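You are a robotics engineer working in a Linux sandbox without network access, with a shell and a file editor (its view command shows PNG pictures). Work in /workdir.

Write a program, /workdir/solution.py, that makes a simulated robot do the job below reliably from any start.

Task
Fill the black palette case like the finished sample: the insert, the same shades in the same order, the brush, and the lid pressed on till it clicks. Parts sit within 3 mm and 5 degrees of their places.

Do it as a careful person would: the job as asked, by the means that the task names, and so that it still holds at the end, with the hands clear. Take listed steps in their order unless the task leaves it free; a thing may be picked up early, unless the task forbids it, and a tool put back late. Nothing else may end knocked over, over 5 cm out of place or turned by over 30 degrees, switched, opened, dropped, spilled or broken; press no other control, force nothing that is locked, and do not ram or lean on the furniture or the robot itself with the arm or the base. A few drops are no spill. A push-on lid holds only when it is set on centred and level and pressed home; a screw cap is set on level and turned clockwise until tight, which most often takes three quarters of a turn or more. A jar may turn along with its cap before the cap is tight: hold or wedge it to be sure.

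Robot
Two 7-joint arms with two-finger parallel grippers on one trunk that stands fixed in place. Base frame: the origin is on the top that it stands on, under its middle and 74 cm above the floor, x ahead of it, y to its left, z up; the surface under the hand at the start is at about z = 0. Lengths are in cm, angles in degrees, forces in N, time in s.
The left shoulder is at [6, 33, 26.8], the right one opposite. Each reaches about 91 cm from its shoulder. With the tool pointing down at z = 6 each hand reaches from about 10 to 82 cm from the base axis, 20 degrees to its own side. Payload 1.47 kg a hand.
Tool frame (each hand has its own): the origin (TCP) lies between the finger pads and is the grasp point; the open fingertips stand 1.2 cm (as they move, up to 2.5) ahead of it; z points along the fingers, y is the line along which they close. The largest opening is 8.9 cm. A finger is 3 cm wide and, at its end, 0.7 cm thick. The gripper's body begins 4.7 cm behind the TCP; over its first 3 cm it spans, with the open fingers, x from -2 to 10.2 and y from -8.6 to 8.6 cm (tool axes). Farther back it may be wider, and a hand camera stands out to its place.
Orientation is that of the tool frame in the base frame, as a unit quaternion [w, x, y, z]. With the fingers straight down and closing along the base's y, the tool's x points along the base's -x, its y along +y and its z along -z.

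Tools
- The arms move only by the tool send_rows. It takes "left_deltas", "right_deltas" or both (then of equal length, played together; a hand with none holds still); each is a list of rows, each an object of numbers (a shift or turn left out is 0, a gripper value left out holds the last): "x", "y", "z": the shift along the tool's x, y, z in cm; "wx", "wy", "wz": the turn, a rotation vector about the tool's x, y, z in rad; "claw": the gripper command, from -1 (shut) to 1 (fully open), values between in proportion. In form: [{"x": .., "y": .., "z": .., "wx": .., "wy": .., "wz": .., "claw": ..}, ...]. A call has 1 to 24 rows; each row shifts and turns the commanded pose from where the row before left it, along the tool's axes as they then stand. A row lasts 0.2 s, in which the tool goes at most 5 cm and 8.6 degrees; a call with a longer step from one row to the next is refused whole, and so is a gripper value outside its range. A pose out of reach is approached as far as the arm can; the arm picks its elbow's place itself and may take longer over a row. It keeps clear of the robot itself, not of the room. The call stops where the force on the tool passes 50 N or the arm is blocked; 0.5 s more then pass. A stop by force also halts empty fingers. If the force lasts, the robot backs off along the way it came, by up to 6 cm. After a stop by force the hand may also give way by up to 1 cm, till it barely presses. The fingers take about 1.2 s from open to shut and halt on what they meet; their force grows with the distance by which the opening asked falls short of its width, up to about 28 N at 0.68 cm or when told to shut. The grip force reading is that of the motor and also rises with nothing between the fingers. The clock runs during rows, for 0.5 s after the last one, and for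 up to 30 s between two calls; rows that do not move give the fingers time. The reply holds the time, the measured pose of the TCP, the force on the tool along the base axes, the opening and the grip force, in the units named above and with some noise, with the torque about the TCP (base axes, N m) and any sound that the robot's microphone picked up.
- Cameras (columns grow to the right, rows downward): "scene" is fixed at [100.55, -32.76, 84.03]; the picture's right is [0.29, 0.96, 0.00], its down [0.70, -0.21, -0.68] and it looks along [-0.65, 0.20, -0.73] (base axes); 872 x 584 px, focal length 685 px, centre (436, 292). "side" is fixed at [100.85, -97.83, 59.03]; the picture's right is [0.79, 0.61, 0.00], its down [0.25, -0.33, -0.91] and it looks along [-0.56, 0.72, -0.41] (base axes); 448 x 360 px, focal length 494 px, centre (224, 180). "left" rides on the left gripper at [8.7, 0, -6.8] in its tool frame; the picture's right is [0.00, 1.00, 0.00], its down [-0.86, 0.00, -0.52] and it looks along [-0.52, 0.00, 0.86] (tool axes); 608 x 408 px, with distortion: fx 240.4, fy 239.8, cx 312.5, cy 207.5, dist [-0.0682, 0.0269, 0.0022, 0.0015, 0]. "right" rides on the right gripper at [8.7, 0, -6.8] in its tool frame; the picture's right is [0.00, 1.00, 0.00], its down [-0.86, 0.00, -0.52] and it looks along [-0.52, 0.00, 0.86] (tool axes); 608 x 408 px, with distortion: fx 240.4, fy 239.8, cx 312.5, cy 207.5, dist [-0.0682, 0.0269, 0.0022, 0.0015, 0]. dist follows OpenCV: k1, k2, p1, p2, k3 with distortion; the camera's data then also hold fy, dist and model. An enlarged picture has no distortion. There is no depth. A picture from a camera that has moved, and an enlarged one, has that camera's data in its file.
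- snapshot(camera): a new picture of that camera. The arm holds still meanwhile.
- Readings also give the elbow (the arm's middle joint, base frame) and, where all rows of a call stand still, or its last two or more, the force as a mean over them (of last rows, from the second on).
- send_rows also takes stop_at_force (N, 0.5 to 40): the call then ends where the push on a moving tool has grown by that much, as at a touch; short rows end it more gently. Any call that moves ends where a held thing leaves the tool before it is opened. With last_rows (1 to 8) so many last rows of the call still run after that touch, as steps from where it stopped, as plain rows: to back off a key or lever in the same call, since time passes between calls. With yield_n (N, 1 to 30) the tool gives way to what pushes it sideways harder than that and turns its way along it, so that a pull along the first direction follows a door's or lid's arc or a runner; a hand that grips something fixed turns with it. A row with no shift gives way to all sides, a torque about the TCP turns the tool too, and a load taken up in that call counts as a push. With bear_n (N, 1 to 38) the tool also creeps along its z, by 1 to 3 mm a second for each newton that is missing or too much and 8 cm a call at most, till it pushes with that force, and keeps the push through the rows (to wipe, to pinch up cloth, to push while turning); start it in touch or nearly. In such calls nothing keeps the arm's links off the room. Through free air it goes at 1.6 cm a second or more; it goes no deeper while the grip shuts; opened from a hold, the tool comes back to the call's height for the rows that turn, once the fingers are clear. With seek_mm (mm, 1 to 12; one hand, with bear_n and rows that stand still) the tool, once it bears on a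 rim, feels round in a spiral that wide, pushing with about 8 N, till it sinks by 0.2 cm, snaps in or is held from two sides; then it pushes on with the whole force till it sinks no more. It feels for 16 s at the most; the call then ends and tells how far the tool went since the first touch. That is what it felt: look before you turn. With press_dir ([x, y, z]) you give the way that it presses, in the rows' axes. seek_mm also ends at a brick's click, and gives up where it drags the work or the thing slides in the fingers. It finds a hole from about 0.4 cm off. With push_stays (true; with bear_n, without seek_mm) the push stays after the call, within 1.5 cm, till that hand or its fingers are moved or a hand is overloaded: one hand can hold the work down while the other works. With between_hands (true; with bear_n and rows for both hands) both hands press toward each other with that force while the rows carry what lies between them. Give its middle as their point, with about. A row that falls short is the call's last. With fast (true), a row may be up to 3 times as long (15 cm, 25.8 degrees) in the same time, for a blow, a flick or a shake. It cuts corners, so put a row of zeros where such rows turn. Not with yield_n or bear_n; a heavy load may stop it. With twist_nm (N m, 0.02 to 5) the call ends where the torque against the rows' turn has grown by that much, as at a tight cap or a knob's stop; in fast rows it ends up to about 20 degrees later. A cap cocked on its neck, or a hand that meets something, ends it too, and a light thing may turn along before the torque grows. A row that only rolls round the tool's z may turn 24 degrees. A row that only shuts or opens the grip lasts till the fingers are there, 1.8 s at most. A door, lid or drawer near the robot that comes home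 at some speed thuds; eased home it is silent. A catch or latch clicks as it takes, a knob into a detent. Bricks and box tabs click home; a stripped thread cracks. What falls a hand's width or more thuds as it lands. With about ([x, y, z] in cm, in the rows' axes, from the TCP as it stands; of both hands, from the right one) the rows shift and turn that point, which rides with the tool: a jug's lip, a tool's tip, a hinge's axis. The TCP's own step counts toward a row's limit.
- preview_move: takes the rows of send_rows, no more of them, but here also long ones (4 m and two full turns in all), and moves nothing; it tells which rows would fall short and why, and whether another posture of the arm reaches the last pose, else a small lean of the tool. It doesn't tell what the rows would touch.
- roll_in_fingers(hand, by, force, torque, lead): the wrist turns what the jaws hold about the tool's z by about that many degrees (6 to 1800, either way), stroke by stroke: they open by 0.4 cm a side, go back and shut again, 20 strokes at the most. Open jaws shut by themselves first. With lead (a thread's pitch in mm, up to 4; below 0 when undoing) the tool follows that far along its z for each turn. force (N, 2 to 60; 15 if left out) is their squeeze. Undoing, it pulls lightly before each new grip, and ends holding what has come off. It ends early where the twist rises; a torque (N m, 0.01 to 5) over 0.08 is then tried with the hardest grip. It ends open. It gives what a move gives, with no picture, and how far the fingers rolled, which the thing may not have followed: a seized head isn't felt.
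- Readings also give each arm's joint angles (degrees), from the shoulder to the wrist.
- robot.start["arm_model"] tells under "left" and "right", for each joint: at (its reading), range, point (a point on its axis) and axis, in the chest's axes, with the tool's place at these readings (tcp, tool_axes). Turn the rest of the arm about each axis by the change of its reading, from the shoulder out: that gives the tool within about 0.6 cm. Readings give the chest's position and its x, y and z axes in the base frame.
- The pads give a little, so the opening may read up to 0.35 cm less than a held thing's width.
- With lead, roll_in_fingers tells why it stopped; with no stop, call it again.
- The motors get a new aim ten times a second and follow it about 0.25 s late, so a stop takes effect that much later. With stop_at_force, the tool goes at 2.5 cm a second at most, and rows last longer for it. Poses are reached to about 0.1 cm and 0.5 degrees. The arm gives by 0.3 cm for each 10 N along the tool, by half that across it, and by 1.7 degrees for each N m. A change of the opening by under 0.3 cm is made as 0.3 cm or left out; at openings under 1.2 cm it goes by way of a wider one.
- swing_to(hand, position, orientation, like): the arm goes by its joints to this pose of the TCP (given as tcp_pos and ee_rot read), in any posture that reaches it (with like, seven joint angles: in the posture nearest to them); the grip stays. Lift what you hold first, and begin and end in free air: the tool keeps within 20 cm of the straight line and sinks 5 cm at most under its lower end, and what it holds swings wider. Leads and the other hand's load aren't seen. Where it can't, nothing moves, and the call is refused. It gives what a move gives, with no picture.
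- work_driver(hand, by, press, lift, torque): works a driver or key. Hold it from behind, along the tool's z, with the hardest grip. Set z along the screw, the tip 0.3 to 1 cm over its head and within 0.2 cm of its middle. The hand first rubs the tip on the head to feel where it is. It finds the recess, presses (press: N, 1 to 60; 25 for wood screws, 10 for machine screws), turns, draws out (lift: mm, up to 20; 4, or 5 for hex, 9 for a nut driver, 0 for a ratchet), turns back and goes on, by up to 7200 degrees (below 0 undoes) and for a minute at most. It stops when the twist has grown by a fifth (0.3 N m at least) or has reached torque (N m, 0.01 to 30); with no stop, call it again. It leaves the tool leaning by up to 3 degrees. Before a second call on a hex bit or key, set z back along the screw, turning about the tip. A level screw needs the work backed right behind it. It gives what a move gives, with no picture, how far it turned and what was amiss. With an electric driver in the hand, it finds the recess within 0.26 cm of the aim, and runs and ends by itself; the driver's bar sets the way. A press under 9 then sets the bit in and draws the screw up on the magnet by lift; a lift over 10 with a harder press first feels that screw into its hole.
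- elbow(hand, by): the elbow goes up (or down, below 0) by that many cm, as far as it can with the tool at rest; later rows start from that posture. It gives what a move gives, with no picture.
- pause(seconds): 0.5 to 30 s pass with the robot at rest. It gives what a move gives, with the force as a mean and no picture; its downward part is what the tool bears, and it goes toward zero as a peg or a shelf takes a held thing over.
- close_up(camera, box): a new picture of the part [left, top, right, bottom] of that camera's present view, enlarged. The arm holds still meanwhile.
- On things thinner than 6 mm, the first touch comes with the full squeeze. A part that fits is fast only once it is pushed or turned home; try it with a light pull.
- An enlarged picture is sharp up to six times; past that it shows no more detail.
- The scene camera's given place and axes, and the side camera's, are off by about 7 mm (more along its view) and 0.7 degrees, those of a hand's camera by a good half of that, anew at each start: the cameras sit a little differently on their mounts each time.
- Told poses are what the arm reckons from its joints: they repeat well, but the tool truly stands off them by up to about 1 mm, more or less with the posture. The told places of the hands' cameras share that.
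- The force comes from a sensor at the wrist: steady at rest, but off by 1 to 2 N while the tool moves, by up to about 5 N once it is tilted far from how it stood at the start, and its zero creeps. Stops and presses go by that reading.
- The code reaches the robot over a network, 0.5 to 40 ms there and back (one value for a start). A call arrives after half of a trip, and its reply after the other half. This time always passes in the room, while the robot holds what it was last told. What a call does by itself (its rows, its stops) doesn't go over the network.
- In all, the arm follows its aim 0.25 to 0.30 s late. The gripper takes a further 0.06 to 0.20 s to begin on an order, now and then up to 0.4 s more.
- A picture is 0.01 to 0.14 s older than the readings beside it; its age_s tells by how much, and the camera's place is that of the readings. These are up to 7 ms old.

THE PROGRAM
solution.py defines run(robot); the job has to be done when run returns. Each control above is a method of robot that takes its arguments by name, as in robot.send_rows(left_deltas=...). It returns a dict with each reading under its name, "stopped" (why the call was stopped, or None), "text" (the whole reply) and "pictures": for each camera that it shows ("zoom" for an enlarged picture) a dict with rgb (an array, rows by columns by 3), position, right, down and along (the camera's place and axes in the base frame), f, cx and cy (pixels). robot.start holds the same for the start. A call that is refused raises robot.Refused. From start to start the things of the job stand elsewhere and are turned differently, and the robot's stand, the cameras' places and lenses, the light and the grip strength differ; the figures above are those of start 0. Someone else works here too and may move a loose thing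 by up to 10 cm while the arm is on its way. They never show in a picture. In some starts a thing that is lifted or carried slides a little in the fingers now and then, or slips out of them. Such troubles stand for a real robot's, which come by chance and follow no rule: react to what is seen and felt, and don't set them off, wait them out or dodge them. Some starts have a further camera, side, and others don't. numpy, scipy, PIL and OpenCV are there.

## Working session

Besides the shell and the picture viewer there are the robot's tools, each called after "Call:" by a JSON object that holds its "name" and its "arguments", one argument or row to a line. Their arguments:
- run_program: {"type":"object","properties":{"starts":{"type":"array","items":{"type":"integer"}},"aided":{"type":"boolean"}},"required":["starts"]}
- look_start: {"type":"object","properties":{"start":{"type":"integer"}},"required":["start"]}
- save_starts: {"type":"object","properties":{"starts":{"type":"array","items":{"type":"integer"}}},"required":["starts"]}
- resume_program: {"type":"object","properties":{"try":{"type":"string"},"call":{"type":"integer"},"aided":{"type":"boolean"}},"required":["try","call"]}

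Start 0 reads:
time_s: 0.0
left_tcp_pos: [50.46, 1.76, 28.92]
left_ee_rot: [0.0, -0.001, 1.0, -0.001]
left_wrist_force: [0.0, 0.0, 0.0]
left_torque: [0.0, 0.0, 0.0]
left_gripper_width: 8.88
left_grip_force: 0.0
left_joint angles: [15.3, 13.8, 22.9, 90.9, -5.4, 76.4, -141.1]
left_elbow: [16.7, 28.01, 54.1]
right_tcp_pos: [40.22, -32.82, 31.02]
right_ee_rot: [0.0, -0.001, 1.0, 0.001]
right_wrist_force: [0.0, 0.0, 0.0]
right_torque: [0.0, 0.0, 0.0]
right_gripper_width: 8.88
right_grip_force: 0.0
right_joint angles: [75.0, -52.0, -49.0, 126.0, -36.5, 93.1, -142.8]
right_elbow: [4.39, -54.3, 47.61]
chest position: [-0.0, -0.01, 26.8]
chest axes: [[1.0, 0.0004, 0.0], [-0.0004, 1.0, 0.0], [0.0, 0.0, 1.0]]
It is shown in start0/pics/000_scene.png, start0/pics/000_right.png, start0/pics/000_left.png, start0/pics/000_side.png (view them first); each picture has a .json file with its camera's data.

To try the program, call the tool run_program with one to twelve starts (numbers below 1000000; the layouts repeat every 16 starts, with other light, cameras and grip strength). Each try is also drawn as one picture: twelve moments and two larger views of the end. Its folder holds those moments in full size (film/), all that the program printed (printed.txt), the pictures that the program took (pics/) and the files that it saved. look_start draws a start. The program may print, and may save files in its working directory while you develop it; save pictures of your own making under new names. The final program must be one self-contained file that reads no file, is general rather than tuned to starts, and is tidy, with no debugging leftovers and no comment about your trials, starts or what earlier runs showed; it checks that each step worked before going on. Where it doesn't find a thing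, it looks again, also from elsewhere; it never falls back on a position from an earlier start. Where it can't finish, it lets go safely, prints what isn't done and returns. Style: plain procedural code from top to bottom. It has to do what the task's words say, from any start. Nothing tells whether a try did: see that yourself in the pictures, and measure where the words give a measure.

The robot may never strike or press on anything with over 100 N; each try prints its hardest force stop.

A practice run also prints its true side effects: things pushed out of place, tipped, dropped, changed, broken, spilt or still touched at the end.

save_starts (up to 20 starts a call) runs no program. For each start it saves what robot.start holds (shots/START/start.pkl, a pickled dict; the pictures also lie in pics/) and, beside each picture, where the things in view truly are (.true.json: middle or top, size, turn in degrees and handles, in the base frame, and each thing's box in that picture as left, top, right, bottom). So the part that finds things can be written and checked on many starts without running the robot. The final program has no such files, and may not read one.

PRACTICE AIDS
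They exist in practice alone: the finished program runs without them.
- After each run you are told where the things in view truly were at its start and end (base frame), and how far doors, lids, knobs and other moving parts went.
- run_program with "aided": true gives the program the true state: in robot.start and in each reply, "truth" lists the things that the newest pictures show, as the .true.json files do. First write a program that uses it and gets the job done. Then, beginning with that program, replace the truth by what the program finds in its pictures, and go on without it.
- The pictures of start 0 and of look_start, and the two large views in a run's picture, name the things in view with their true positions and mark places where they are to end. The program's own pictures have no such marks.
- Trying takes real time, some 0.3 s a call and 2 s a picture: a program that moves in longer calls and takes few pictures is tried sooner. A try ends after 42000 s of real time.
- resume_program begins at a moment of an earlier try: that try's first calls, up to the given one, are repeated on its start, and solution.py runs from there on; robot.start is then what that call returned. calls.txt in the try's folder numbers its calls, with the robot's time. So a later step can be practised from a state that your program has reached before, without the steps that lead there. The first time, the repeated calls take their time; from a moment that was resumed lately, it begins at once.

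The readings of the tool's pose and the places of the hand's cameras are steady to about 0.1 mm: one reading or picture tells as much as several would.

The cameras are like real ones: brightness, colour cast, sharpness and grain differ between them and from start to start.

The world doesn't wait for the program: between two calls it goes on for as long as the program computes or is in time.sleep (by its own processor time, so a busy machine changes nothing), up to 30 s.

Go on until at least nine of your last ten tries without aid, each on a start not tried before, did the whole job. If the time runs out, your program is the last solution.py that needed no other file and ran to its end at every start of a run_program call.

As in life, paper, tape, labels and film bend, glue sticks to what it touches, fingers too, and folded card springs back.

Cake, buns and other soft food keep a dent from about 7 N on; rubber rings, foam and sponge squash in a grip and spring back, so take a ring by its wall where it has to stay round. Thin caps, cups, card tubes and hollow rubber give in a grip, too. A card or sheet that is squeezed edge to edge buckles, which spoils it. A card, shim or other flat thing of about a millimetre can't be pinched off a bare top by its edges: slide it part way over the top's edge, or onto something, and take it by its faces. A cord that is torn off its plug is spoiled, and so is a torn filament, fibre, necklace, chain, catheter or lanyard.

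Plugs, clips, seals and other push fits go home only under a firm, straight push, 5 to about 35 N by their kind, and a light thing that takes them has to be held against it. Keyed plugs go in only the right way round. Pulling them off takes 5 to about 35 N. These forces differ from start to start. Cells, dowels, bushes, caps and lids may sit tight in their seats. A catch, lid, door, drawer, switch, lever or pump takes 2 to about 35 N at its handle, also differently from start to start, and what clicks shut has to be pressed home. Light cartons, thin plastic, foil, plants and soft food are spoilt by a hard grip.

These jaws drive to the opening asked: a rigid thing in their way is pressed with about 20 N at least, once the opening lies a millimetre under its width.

```bash
cd /workdir; ls -laR . | head -60; cat start0/pics/*.json; nproc; free -g; python3 -c "import cv2, scipy, numpy; print(cv2.__version__, scipy.__version__, numpy.__version__)"
```

```text
.:
total 16
drwxr-xr-x  4 agent agent 4096 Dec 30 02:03 .
drwxr-xr-x 22 root  root  4096 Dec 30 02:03 ..
drwxr-xr-x  2 agent agent 4096 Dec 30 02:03 pics
drwxr-xr-x  3 agent agent 4096 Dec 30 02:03 start0

./pics:
total 8
drwxr-xr-x 2 agent agent 4096 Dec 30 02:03 .
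drwxr-xr-x 4 agent agent 4096 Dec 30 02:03 ..

./start0:
total 12
drwxr-xr-x 3 agent agent 4096 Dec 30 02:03 .
drwxr-xr-x 4 agent agent 4096 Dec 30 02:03 ..
drwxr-xr-x 2 agent agent 4096 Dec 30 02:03 pics

./start0/pics:
total 1580
drwxr-xr-x 2 agent agent   4096 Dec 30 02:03 .
drwxr-xr-x 3 agent agent   4096 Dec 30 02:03 ..
-rw-r--r-- 1 agent agent    271 Jan  1  1970 000_left.json
-rw-r--r-- 1 agent agent 308844 Jan  1  1970 000_left.png
-rw-r--r-- 1 agent agent    270 Jan  1  1970 000_right.json
-rw-r--r-- 1 agent agent 378757 Jan  1  1970 000_right.png
-rw-r--r-- 1 agent agent    193 Jan  1  1970 000_scene.json
-rw-r--r-- 1 agent agent 656107 Jan  1  1970 000_scene.png
-rw-r--r-- 1 agent agent    194 Jan  1  1970 000_side.json
-rw-r--r-- 1 agent agent 239683 Jan  1  1970 000_side.png
{"position": [41.76, 1.74, 35.69], "right": [-0.0014, 1.0, -0.0014], "down": [0.8565, 0.0019, 0.5162], "along": [0.5162, -0.0005, -0.8565], "f": 240.4, "cx": 312.5, "cy": 207.5, "fy": 239.8, "dist": [-0.0682, 0.0269, 0.0022, 0.0015, 0], "model": "radial", "age_s": 0.017}{"position": [31.53, -32.91, 37.75], "right": [-0.0019, 1.0, 0.0009], "down": [0.8561, 0.0012, 0.5167], "along": [0.5167, 0.0019, -0.8561], "f": 240.4, "cx": 312.5, "cy": 207.5, "fy": 239.8, "dist": [-0.0682, 0.0269, 0.0022, 0.0015, 0], "model": "radial", "age_s": 0.02}{"position": [100.55, -32.76, 84.03], "right": [0.2935, 0.956, 0.0], "down": [0.7001, -0.2149, -0.681], "along": [-0.651, 0.1998, -0.7323], "f": 685.2, "cx": 436.0, "cy": 292.0, "age_s": 0.096}{"position": [100.85, -97.83, 59.03], "right": [0.7885, 0.615, 0.0], "down": [0.2546, -0.3264, -0.9103], "along": [-0.5598, 0.7178, -0.414], "f": 494.5, "cx": 224.0, "cy": 180.0, "age_s": 0.072}2
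               total        used        free      shared  buff/cache   available
Mem:               3           0           3           0           0           3
Swap:              0           0           0
4.12.0 1.16.1 2.3.5
```

View /workdir/start0/pics/000_scene.png

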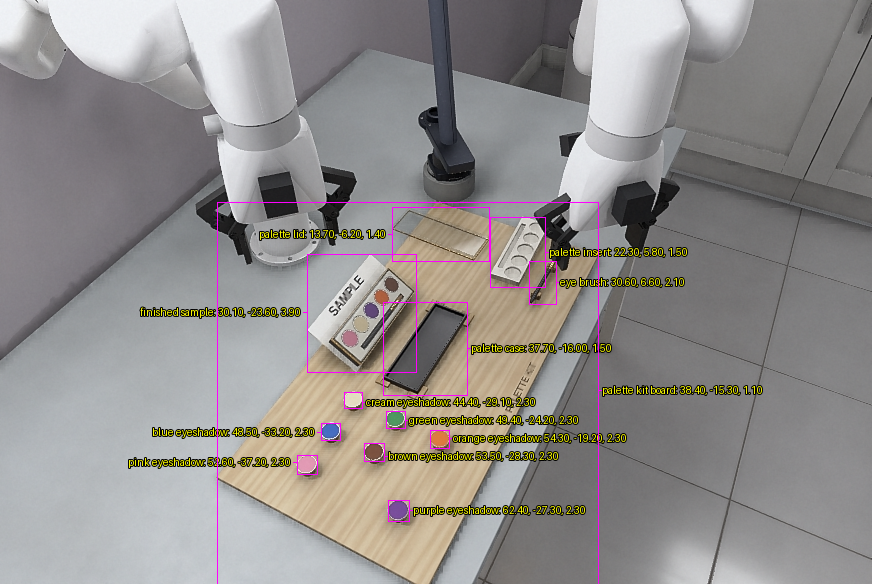

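View /workdir/start0/pics/000_right.png

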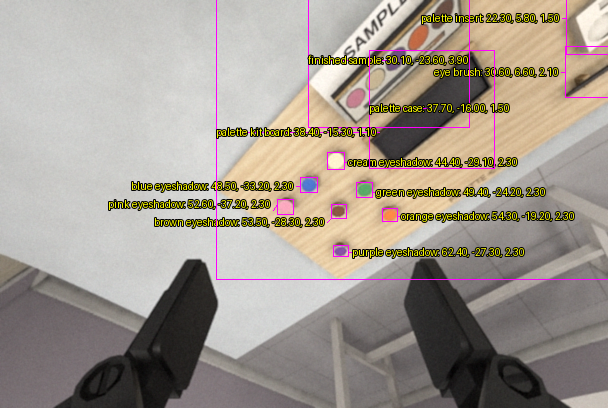

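View /workdir/start0/pics/000_left.png

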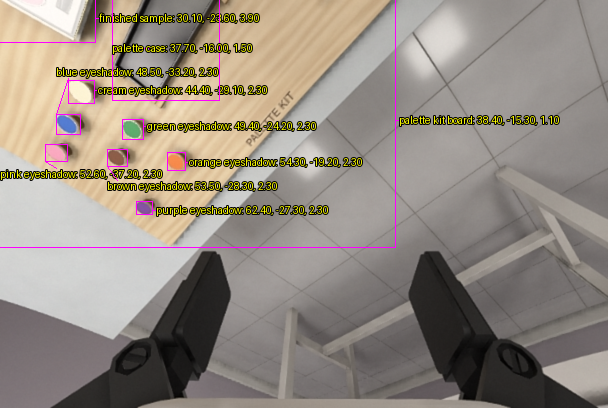

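View /workdir/start0/pics/000_side.png

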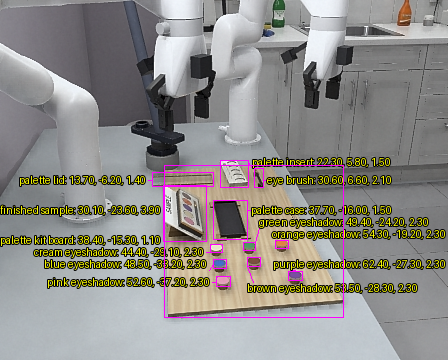

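Call:
{"name": "save_starts", "arguments": {
  "starts": [0,1,2,3,4,5,6,7,8,9,10,11,12,13,14,15]
}}

```text
shots/0: start.pkl, pics/000_scene.true.json, pics/000_right.true.json, pics/000_left.true.json, pics/000_side.true.json
shots/1: start.pkl, pics/000_scene.true.json, pics/000_right.true.json, pics/000_left.true.json, pics/000_side.true.json
shots/2: start.pkl, pics/000_scene.true.json, pics/000_right.true.json, pics/000_left.true.json, pics/000_side.true.json
shots/3: start.pkl, pics/000_scene.true.json, pics/000_right.true.json, pics/000_left.true.json, pics/000_side.true.json
shots/4: start.pkl, pics/000_scene.true.json, pics/000_right.true.json, pics/000_left.true.json, pics/000_side.true.json
shots/5: start.pkl, pics/000_scene.true.json, pics/000_right.true.json, pics/000_left.true.json, pics/000_side.true.json
shots/6: start.pkl, pics/000_scene.true.json, pics/000_right.true.json, pics/000_left.true.json, pics/000_side.true.json
shots/7: start.pkl, pics/000_scene.true.json, pics/000_right.true.json, pics/000_left.true.json, pics/000_side.true.json
shots/8: start.pkl, pics/000_scene.true.json, pics/000_right.true.json, pics/000_left.true.json, pics/000_side.true.json
shots/9: start.pkl, pics/000_scene.true.json, pics/000_right.true.json, pics/000_left.true.json, pics/000_side.true.json
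shots/10: start.pkl, pics/000_scene.true.json, pics/000_right.true.json, pics/000_left.true.json, pics/000_side.true.json
shots/11: start.pkl, pics/000_scene.true.json, pics/000_right.true.json, pics/000_left.true.json, pics/000_side.true.json
shots/12: start.pkl, pics/000_scene.true.json, pics/000_right.true.json, pics/000_left.true.json, pics/000_side.true.json
shots/13: start.pkl, pics/000_scene.true.json, pics/000_right.true.json, pics/000_left.true.json, pics/000_side.true.json
shots/14: start.pkl, pics/000_scene.true.json, pics/000_right.true.json, pics/000_left.true.json, pics/000_side.true.json
shots/15: start.pkl, pics/000_scene.true.json, pics/000_right.true.json, pics/000_left.true.json, pics/000_side.true.json
```

```bash
cd /workdir; ls shots/0 shots/0/pics; cat shots/0/pics/000_scene.true.json; echo; python3 -c "
import pickle
d=pickle.load(open('shots/0/start.pkl','rb'))
for k,v in d.items():
    if k=='pictures':
        for c,p in v.items(): print(c,{a:(b if a!='rgb' else b.shape) for a,b in p.items()})
    else: print(k,':',v)
"
```

```text
shots/0:
pics
start.pkl

shots/0/pics:
000_left.json
000_left.png
000_left.true.json
000_right.json
000_right.png
000_right.true.json
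000_scene.json
000_scene.png
000_scene.true.json
000_side.json
000_side.png
000_side.true.json
{"time_s": 0.0, "things": [{"name": "palette insert", "centre": [22.3, 5.8, 1.5], "size": [15.9, 5.1, 1.1], "yaw": -42.0, "tilt": 0, "foot_top_z": [0.9, 2.0], "box": [490, 217, 545, 287]}, {"name": "pink eyeshadow", "centre": [52.6, -37.2, 2.3], "size": [2.6, 2.6, 0.4], "yaw": 135.0, "tilt": 0, "foot_top_z": [2.1, 2.5], "box": [297, 455, 317, 474]}, {"name": "cream eyeshadow", "centre": [44.4, -29.1, 2.3], "size": [2.6, 2.6, 0.4], "yaw": 135.0, "tilt": 0, "foot_top_z": [2.1, 2.5], "box": [344, 392, 362, 408]}, {"name": "purple eyeshadow", "centre": [62.4, -27.3, 2.3], "size": [2.6, 2.6, 0.4], "yaw": 135.0, "tilt": 0, "foot_top_z": [2.1, 2.5], "box": [388, 500, 409, 521]}, {"name": "orange eyeshadow", "centre": [54.3, -19.2, 2.3], "size": [2.6, 2.6, 0.4], "yaw": 135.0, "tilt": 0, "foot_top_z": [2.1, 2.5], "box": [430, 430, 449, 448]}, {"name": "brown eyeshadow", "centre": [53.5, -28.3, 2.3], "size": [2.6, 2.6, 0.4], "yaw": 135.0, "tilt": 0, "foot_top_z": [2.1, 2.5], "box": [364, 443, 384, 461]}, {"name": "eye brush", "centre": [30.6, 6.6, 2.1], "size": [11.8, 0.7, 0.6], "yaw": 135.0, "tilt": 0, "foot_top_z": [1.8, 2.4], "box": [529, 261, 556, 304]}, {"name": "palette lid", "centre": [13.7, -6.2, 1.4], "size": [16.6, 5.8, 1.0], "yaw": 43.0, "tilt": 0, "foot_top_z": [0.9, 2.0], "box": [392, 207, 489, 261]}, {"name": "blue eyeshadow", "centre": [48.5, -33.2, 2.3], "size": [2.6, 2.6, 0.4], "yaw": 135.0, "tilt": 0, "foot_top_z": [2.1, 2.5], "box": [321, 423, 340, 440]}, {"name": "finished sample", "centre": [30.1, -23.6, 3.9], "size": [18.0, 9.0, 5.9], "yaw": 135.0, "tilt": 0, "foot_top_z": [0.9, 6.8], "box": [307, 254, 416, 372]}, {"name": "green eyeshadow", "centre": [49.4, -24.2,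 2.3], "size": [2.6, 2.6, 0.4], "yaw": 135.0, "tilt": 0, "foot_top_z": [2.1, 2.5], "box": [386, 411, 405, 428]}, {"name": "palette case", "centre": [37.7, -16.0, 1.5], "size": [16.6, 5.8, 1.1], "yaw": 135.0, "tilt": 0, "foot_top_z": [0.9, 2.0], "box": [383, 302, 467, 395]}, {"name": "palette kit board", "centre": [38.4, -15.3, 1.1], "size": [64.0, 32.0, 2.1], "yaw": 135.0, "tilt": 0, "foot_top_z": [0.0, 2.1], "box": [217, 202, 598, 584]}]}
stopped : None
text : time_s: 0.0
left_tcp_pos: [50.46, 1.76, 28.92]
left_ee_rot: [0.0, -0.001, 1.0, -0.001]
left_wrist_force: [0.0, 0.0, 0.0]
left_torque: [0.0, 0.0, 0.0]
left_gripper_width: 8.88
left_grip_force: 0.0
left_joint angles: [15.3, 13.8, 22.9, 90.9, -5.4, 76.4, -141.1]
left_elbow: [16.7, 28.01, 54.1]
right_tcp_pos: [40.22, -32.82, 31.02]
right_ee_rot: [0.0, -0.001, 1.0, 0.001]
right_wrist_force: [0.0, 0.0, 0.0]
right_torque: [0.0, 0.0, 0.0]
right_gripper_width: 8.88
right_grip_force: 0.0
right_joint angles: [75.0, -52.0, -49.0, 126.0, -36.5, 93.1, -142.8]
right_elbow: [4.39, -54.3, 47.61]
chest position: [-0.0, -0.01, 26.8]
chest axes: [[1.0, 0.0004, 0.0], [-0.0004, 1.0, 0.0], [0.0, 0.0, 1.0]]
time_s : 0.0
left_tcp_pos : [50.46, 1.76, 28.92]
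left_ee_rot : [0.0, -0.001, 1.0, -0.001]
left_wrist_force : [0.0, 0.0, 0.0]
left_torque : [0.0, 0.0, 0.0]
left_gripper_width : 8.88
left_grip_force : 0.0
left_joint angles : [15.3, 13.8, 22.9, 90.9, -5.4, 76.4, -141.1]
left_elbow : [16.7, 28.01, 54.1]
right_tcp_pos : [40.22, -32.82, 31.02]
right_ee_rot : [0.0, -0.001, 1.0, 0.001]
right_wrist_force : [0.0, 0.0, 0.0]
right_torque : [0.0, 0.0, 0.0]
right_gripper_width : 8.88
right_grip_force : 0.0
right_joint angles : [75.0, -52.0, -49.0, 126.0, -36.5, 93.1, -142.8]
right_elbow : [4.39, -54.3, 47.61]
chest position : [-0.0, -0.01, 26.8]
chest axes : [[1.0, 0.0004, 0.0], [-0.0004, 1.0, 0.0], [0.0, 0.0, 1.0]]
scene {'position': array([100.55, -32.76,  84.03]), 'right': array([0.2935, 0.956 , 0.    ]), 'down': array([ 0.7001, -0.2149, -0.681 ]), 'along': array([-0.651 ,  0.1998, -0.7323]), 'f': 685.2, 'cx': 436.0, 'cy': 292.0, 'age_s': 0.096, 'rgb': (584, 872, 3)}
right {'position': array([ 31.53, -32.91,  37.75]), 'right': array([-1.9e-03,  1.0e+00,  9.0e-04]), 'down': array([0.8561, 0.0012, 0.5167]), 'along': array([ 0.5167,  0.0019, -0.8561]), 'f': 240.4, 'cx': 312.5, 'cy': 207.5, 'fy': 239.8, 'dist': array([-0.0682,  0.0269,  0.0022,  0.0015,  0.    ]), 'model': 'radial', 'age_s': 0.02, 'rgb': (408, 608, 3)}
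left {'position': array([41.76,  1.74, 35.69]), 'right': array([-0.0014,  1.    , -0.0014]), 'down': array([0.8565, 0.0019, 0.5162]), 'along': array([ 5.162e-01, -5.000e-04, -8.565e-01]), 'f': 240.4, 'cx': 312.5, 'cy': 207.5, 'fy': 239.8, 'dist': array([-0.0682,  0.0269,  0.0022,  0.0015,  0.    ]), 'model': 'radial', 'age_s': 0.017, 'rgb': (408, 608, 3)}
side {'position': array([100.85, -97.83,  59.03]), 'right': array([0.7885, 0.615 , 0.    ]), 'down': array([ 0.2546, -0.3264, -0.9103]), 'along': array([-0.5598,  0.7178, -0.414 ]), 'f': 494.5, 'cx': 224.0, 'cy': 180.0, 'age_s': 0.072, 'rgb': (360, 448, 3)}
arm_model : {'left': {'at': [15.25, 13.76, 22.88, 90.88, -5.4, 76.41, -141.15], 'range': [[-175.0, 175.0], [-116.0, 118.0], [-175.0, 175.0], [-3.0, 181.0], [-175.0, 175.0], [-95.0, 178.0], [-175.0, 175.0]], 'point': [[6.0, 33.0, 0.0], [6.0, 33.0, 0.0], [12.72, 31.17, 28.46], [16.72, 27.96, 27.31], [44.53, 6.53, 26.8], [44.53, 6.53, 26.8], [50.46, 1.75, 17.11]], 'axis': [[0.0, 0.0, -1.0], [0.2631, 0.9648, 0.0], [-0.2295, 0.0626, -0.9713], [0.6067, 0.7896, -0.0925], [-0.7575, 0.6095, 0.234], [0.6267, 0.7793, -0.001], [-0.0001, 0.0014, 1.0]], 'slides': [False, False, False, False, False, False, False], 'tcp': [50.46, 1.73, 2.13], 'tool_axes': [[-1.0, -0.0008, -0.0001], [-0.0008, 1.0, -0.0014], [0.0001, -0.0014, -1.0]]}, 'right': {'at': [75.01, -51.97, -49.05, 125.98, -36.55, 93.14, -142.81], 'range': [[-175.0, 175.0], [-116.0, 118.0], [-175.0, 175.0], [-3.0, 181.0], [-175.0, 175.0], [-95.0, 178.0], [-175.0, 175.0]], 'point': [[6.0, -33.0, 0.0], [6.0, -33.0, 0.0], [0.03, -55.29, 18.06], [4.41, -54.27, 20.77], [34.14, -37.45, 28.89], [34.14, -37.45, 28.89], [40.2, -32.84, 19.2]], 'axis': [[0.0, 0.0, 1.0], [-0.966, 0.2587, 0.0], [-0.2037, -0.7608, 0.6161], [-0.5127, 0.619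, 0.5949], [0.7946, 0.6045, 0.0558], [-0.6055, 0.7959, 0.0004], [0.0006, 0.0009, -1.0]], 'slides': [False, False, False, False, False, False, False], 'tcp': [40.21, -32.83, 4.22], 'tool_axes': [[-1.0, -0.0013, -0.0006], [-0.0013, 1.0, 0.0009], [0.0006, 0.0009, -1.0]]}}
```

```bash
cd /workdir; mkdir -p tmp; python3 -c "
import pickle, numpy as np, cv2
for g in range(4):
    ims=[]
    for s in range(4*g,4*g+4):
        d=pickle.load(open(f'shots/{s}/start.pkl','rb'))
        im=d['pictures']['scene']['rgb'][:,:,::-1].copy()
        cv2.putText(im,str(s),(10,30),0,1,(0,0,255),2)
        ims.append(im)
        print(s,im.shape,list(d['pictures']), d['pictures']['scene']['position'], d['left_tcp_pos'], d['right_tcp_pos'],d['chest position'])
    cv2.imwrite(f'tmp/m{g}.png',np.vstack([np.hstack(ims[:2]),np.hstack(ims[2:])]))
"
```

```text
0 (584, 872, 3) ['scene', 'right', 'left', 'side'] [100.55 -32.76  84.03] [50.46, 1.76, 28.92] [40.22, -32.82, 31.02] [-0.0, -0.01, 26.8]
1 (584, 872, 3) ['scene', 'right', 'left', 'side'] [ 17.7    4.98 143.84] [52.75, 8.36, 34.48] [35.16, -30.17, 35.22] [0.02, -0.0, 26.81]
2 (584, 872, 3) ['scene', 'right', 'left', 'side'] [ 39.23   1.98 152.83] [46.3, 0.76, 33.7] [26.35, -67.5, 32.18] [0.01, -0.01, 26.8]
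3 (584, 872, 3) ['scene', 'right', 'left', 'side'] [ 36.79   7.76 154.98] [46.27, 0.92, 32.1] [26.35, -67.47, 31.79] [-0.0, -0.0, 26.8]
4 (584, 872, 3) ['scene', 'right', 'left', 'side'] [ 11.25  16.31 146.47] [38.83, 4.93, 30.36] [35.61, -29.56, 34.57] [0.0, 0.01, 26.8]
5 (584, 872, 3) ['scene', 'right', 'left', 'side'] [ 19.96  18.88 147.12] [38.71, 6.1, 28.53] [43.39, -39.9, 25.62] [-0.02, -0.03, 26.79]
6 (584, 872, 3) ['scene', 'right', 'left', 'side'] [140.81 -47.02  87.88] [53.49, 1.44, 24.47] [48.46, -41.21, 29.08] [-0.01, 0.01, 26.81]
7 (584, 872, 3) ['scene', 'right', 'left', 'side'] [118.99  15.78  99.26] [46.19, 2.41, 32.7] [36.36, -33.73, 32.17] [0.0, -0.01, 26.8]
8 (584, 872, 3) ['scene', 'right', 'left', 'side'] [ 99.6  -68.38 107.53] [46.21, 2.38, 29.64] [46.18, -44.49, 25.89] [-0.01, -0.01, 26.81]
9 (584, 872, 3) ['scene', 'right', 'left', 'side'] [111.39  22.33 109.13] [46.15, 2.97, 34.35] [43.27, -33.21, 30.04] [-0.01, 0.01, 26.8]
10 (584, 872, 3) ['scene', 'right', 'left', 'side'] [ -3.26  -0.51 140.5 ] [46.11, 3.86, 22.28] [43.27, -28.81, 26.81] [-0.0, 0.0, 26.81]
11 (584, 872, 3) ['scene', 'right', 'left', 'side'] [ 29.94  29.01 148.1 ] [38.76, 5.82, 34.1] [34.3, -31.08, 34.73] [-0.01, 0.01, 26.79]
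12 (584, 872, 3) ['scene', 'right', 'left', 'side'] [ 50.66 -69.78 103.95] [46.29, -0.69, 26.97] [22.92, -69.32, 29.97] [0.0, -0.01, 26.81]
13 (584, 872, 3) ['scene', 'right', 'left', 'side'] [ 17.59   2.9  144.45] [38.97, 3.65, 32.55] [46.73, -44.54, 31.86] [-0.0, -0.01, 26.79]
14 (584, 872, 3) ['scene', 'right', 'left', 'side'] [ 24.24  -8.06 139.81] [46.11, -3.64, 22.37] [38.03, -32.43, 31.81] [0.01, -0.01, 26.81]
15 (584, 872, 3) ['scene', 'right', 'left', 'side'] [121.53  -3.    99.25] [46.26, 2.25, 35.23] [40.74, -49.68, 25.88] [0.0, -0.01, 26.82]
```

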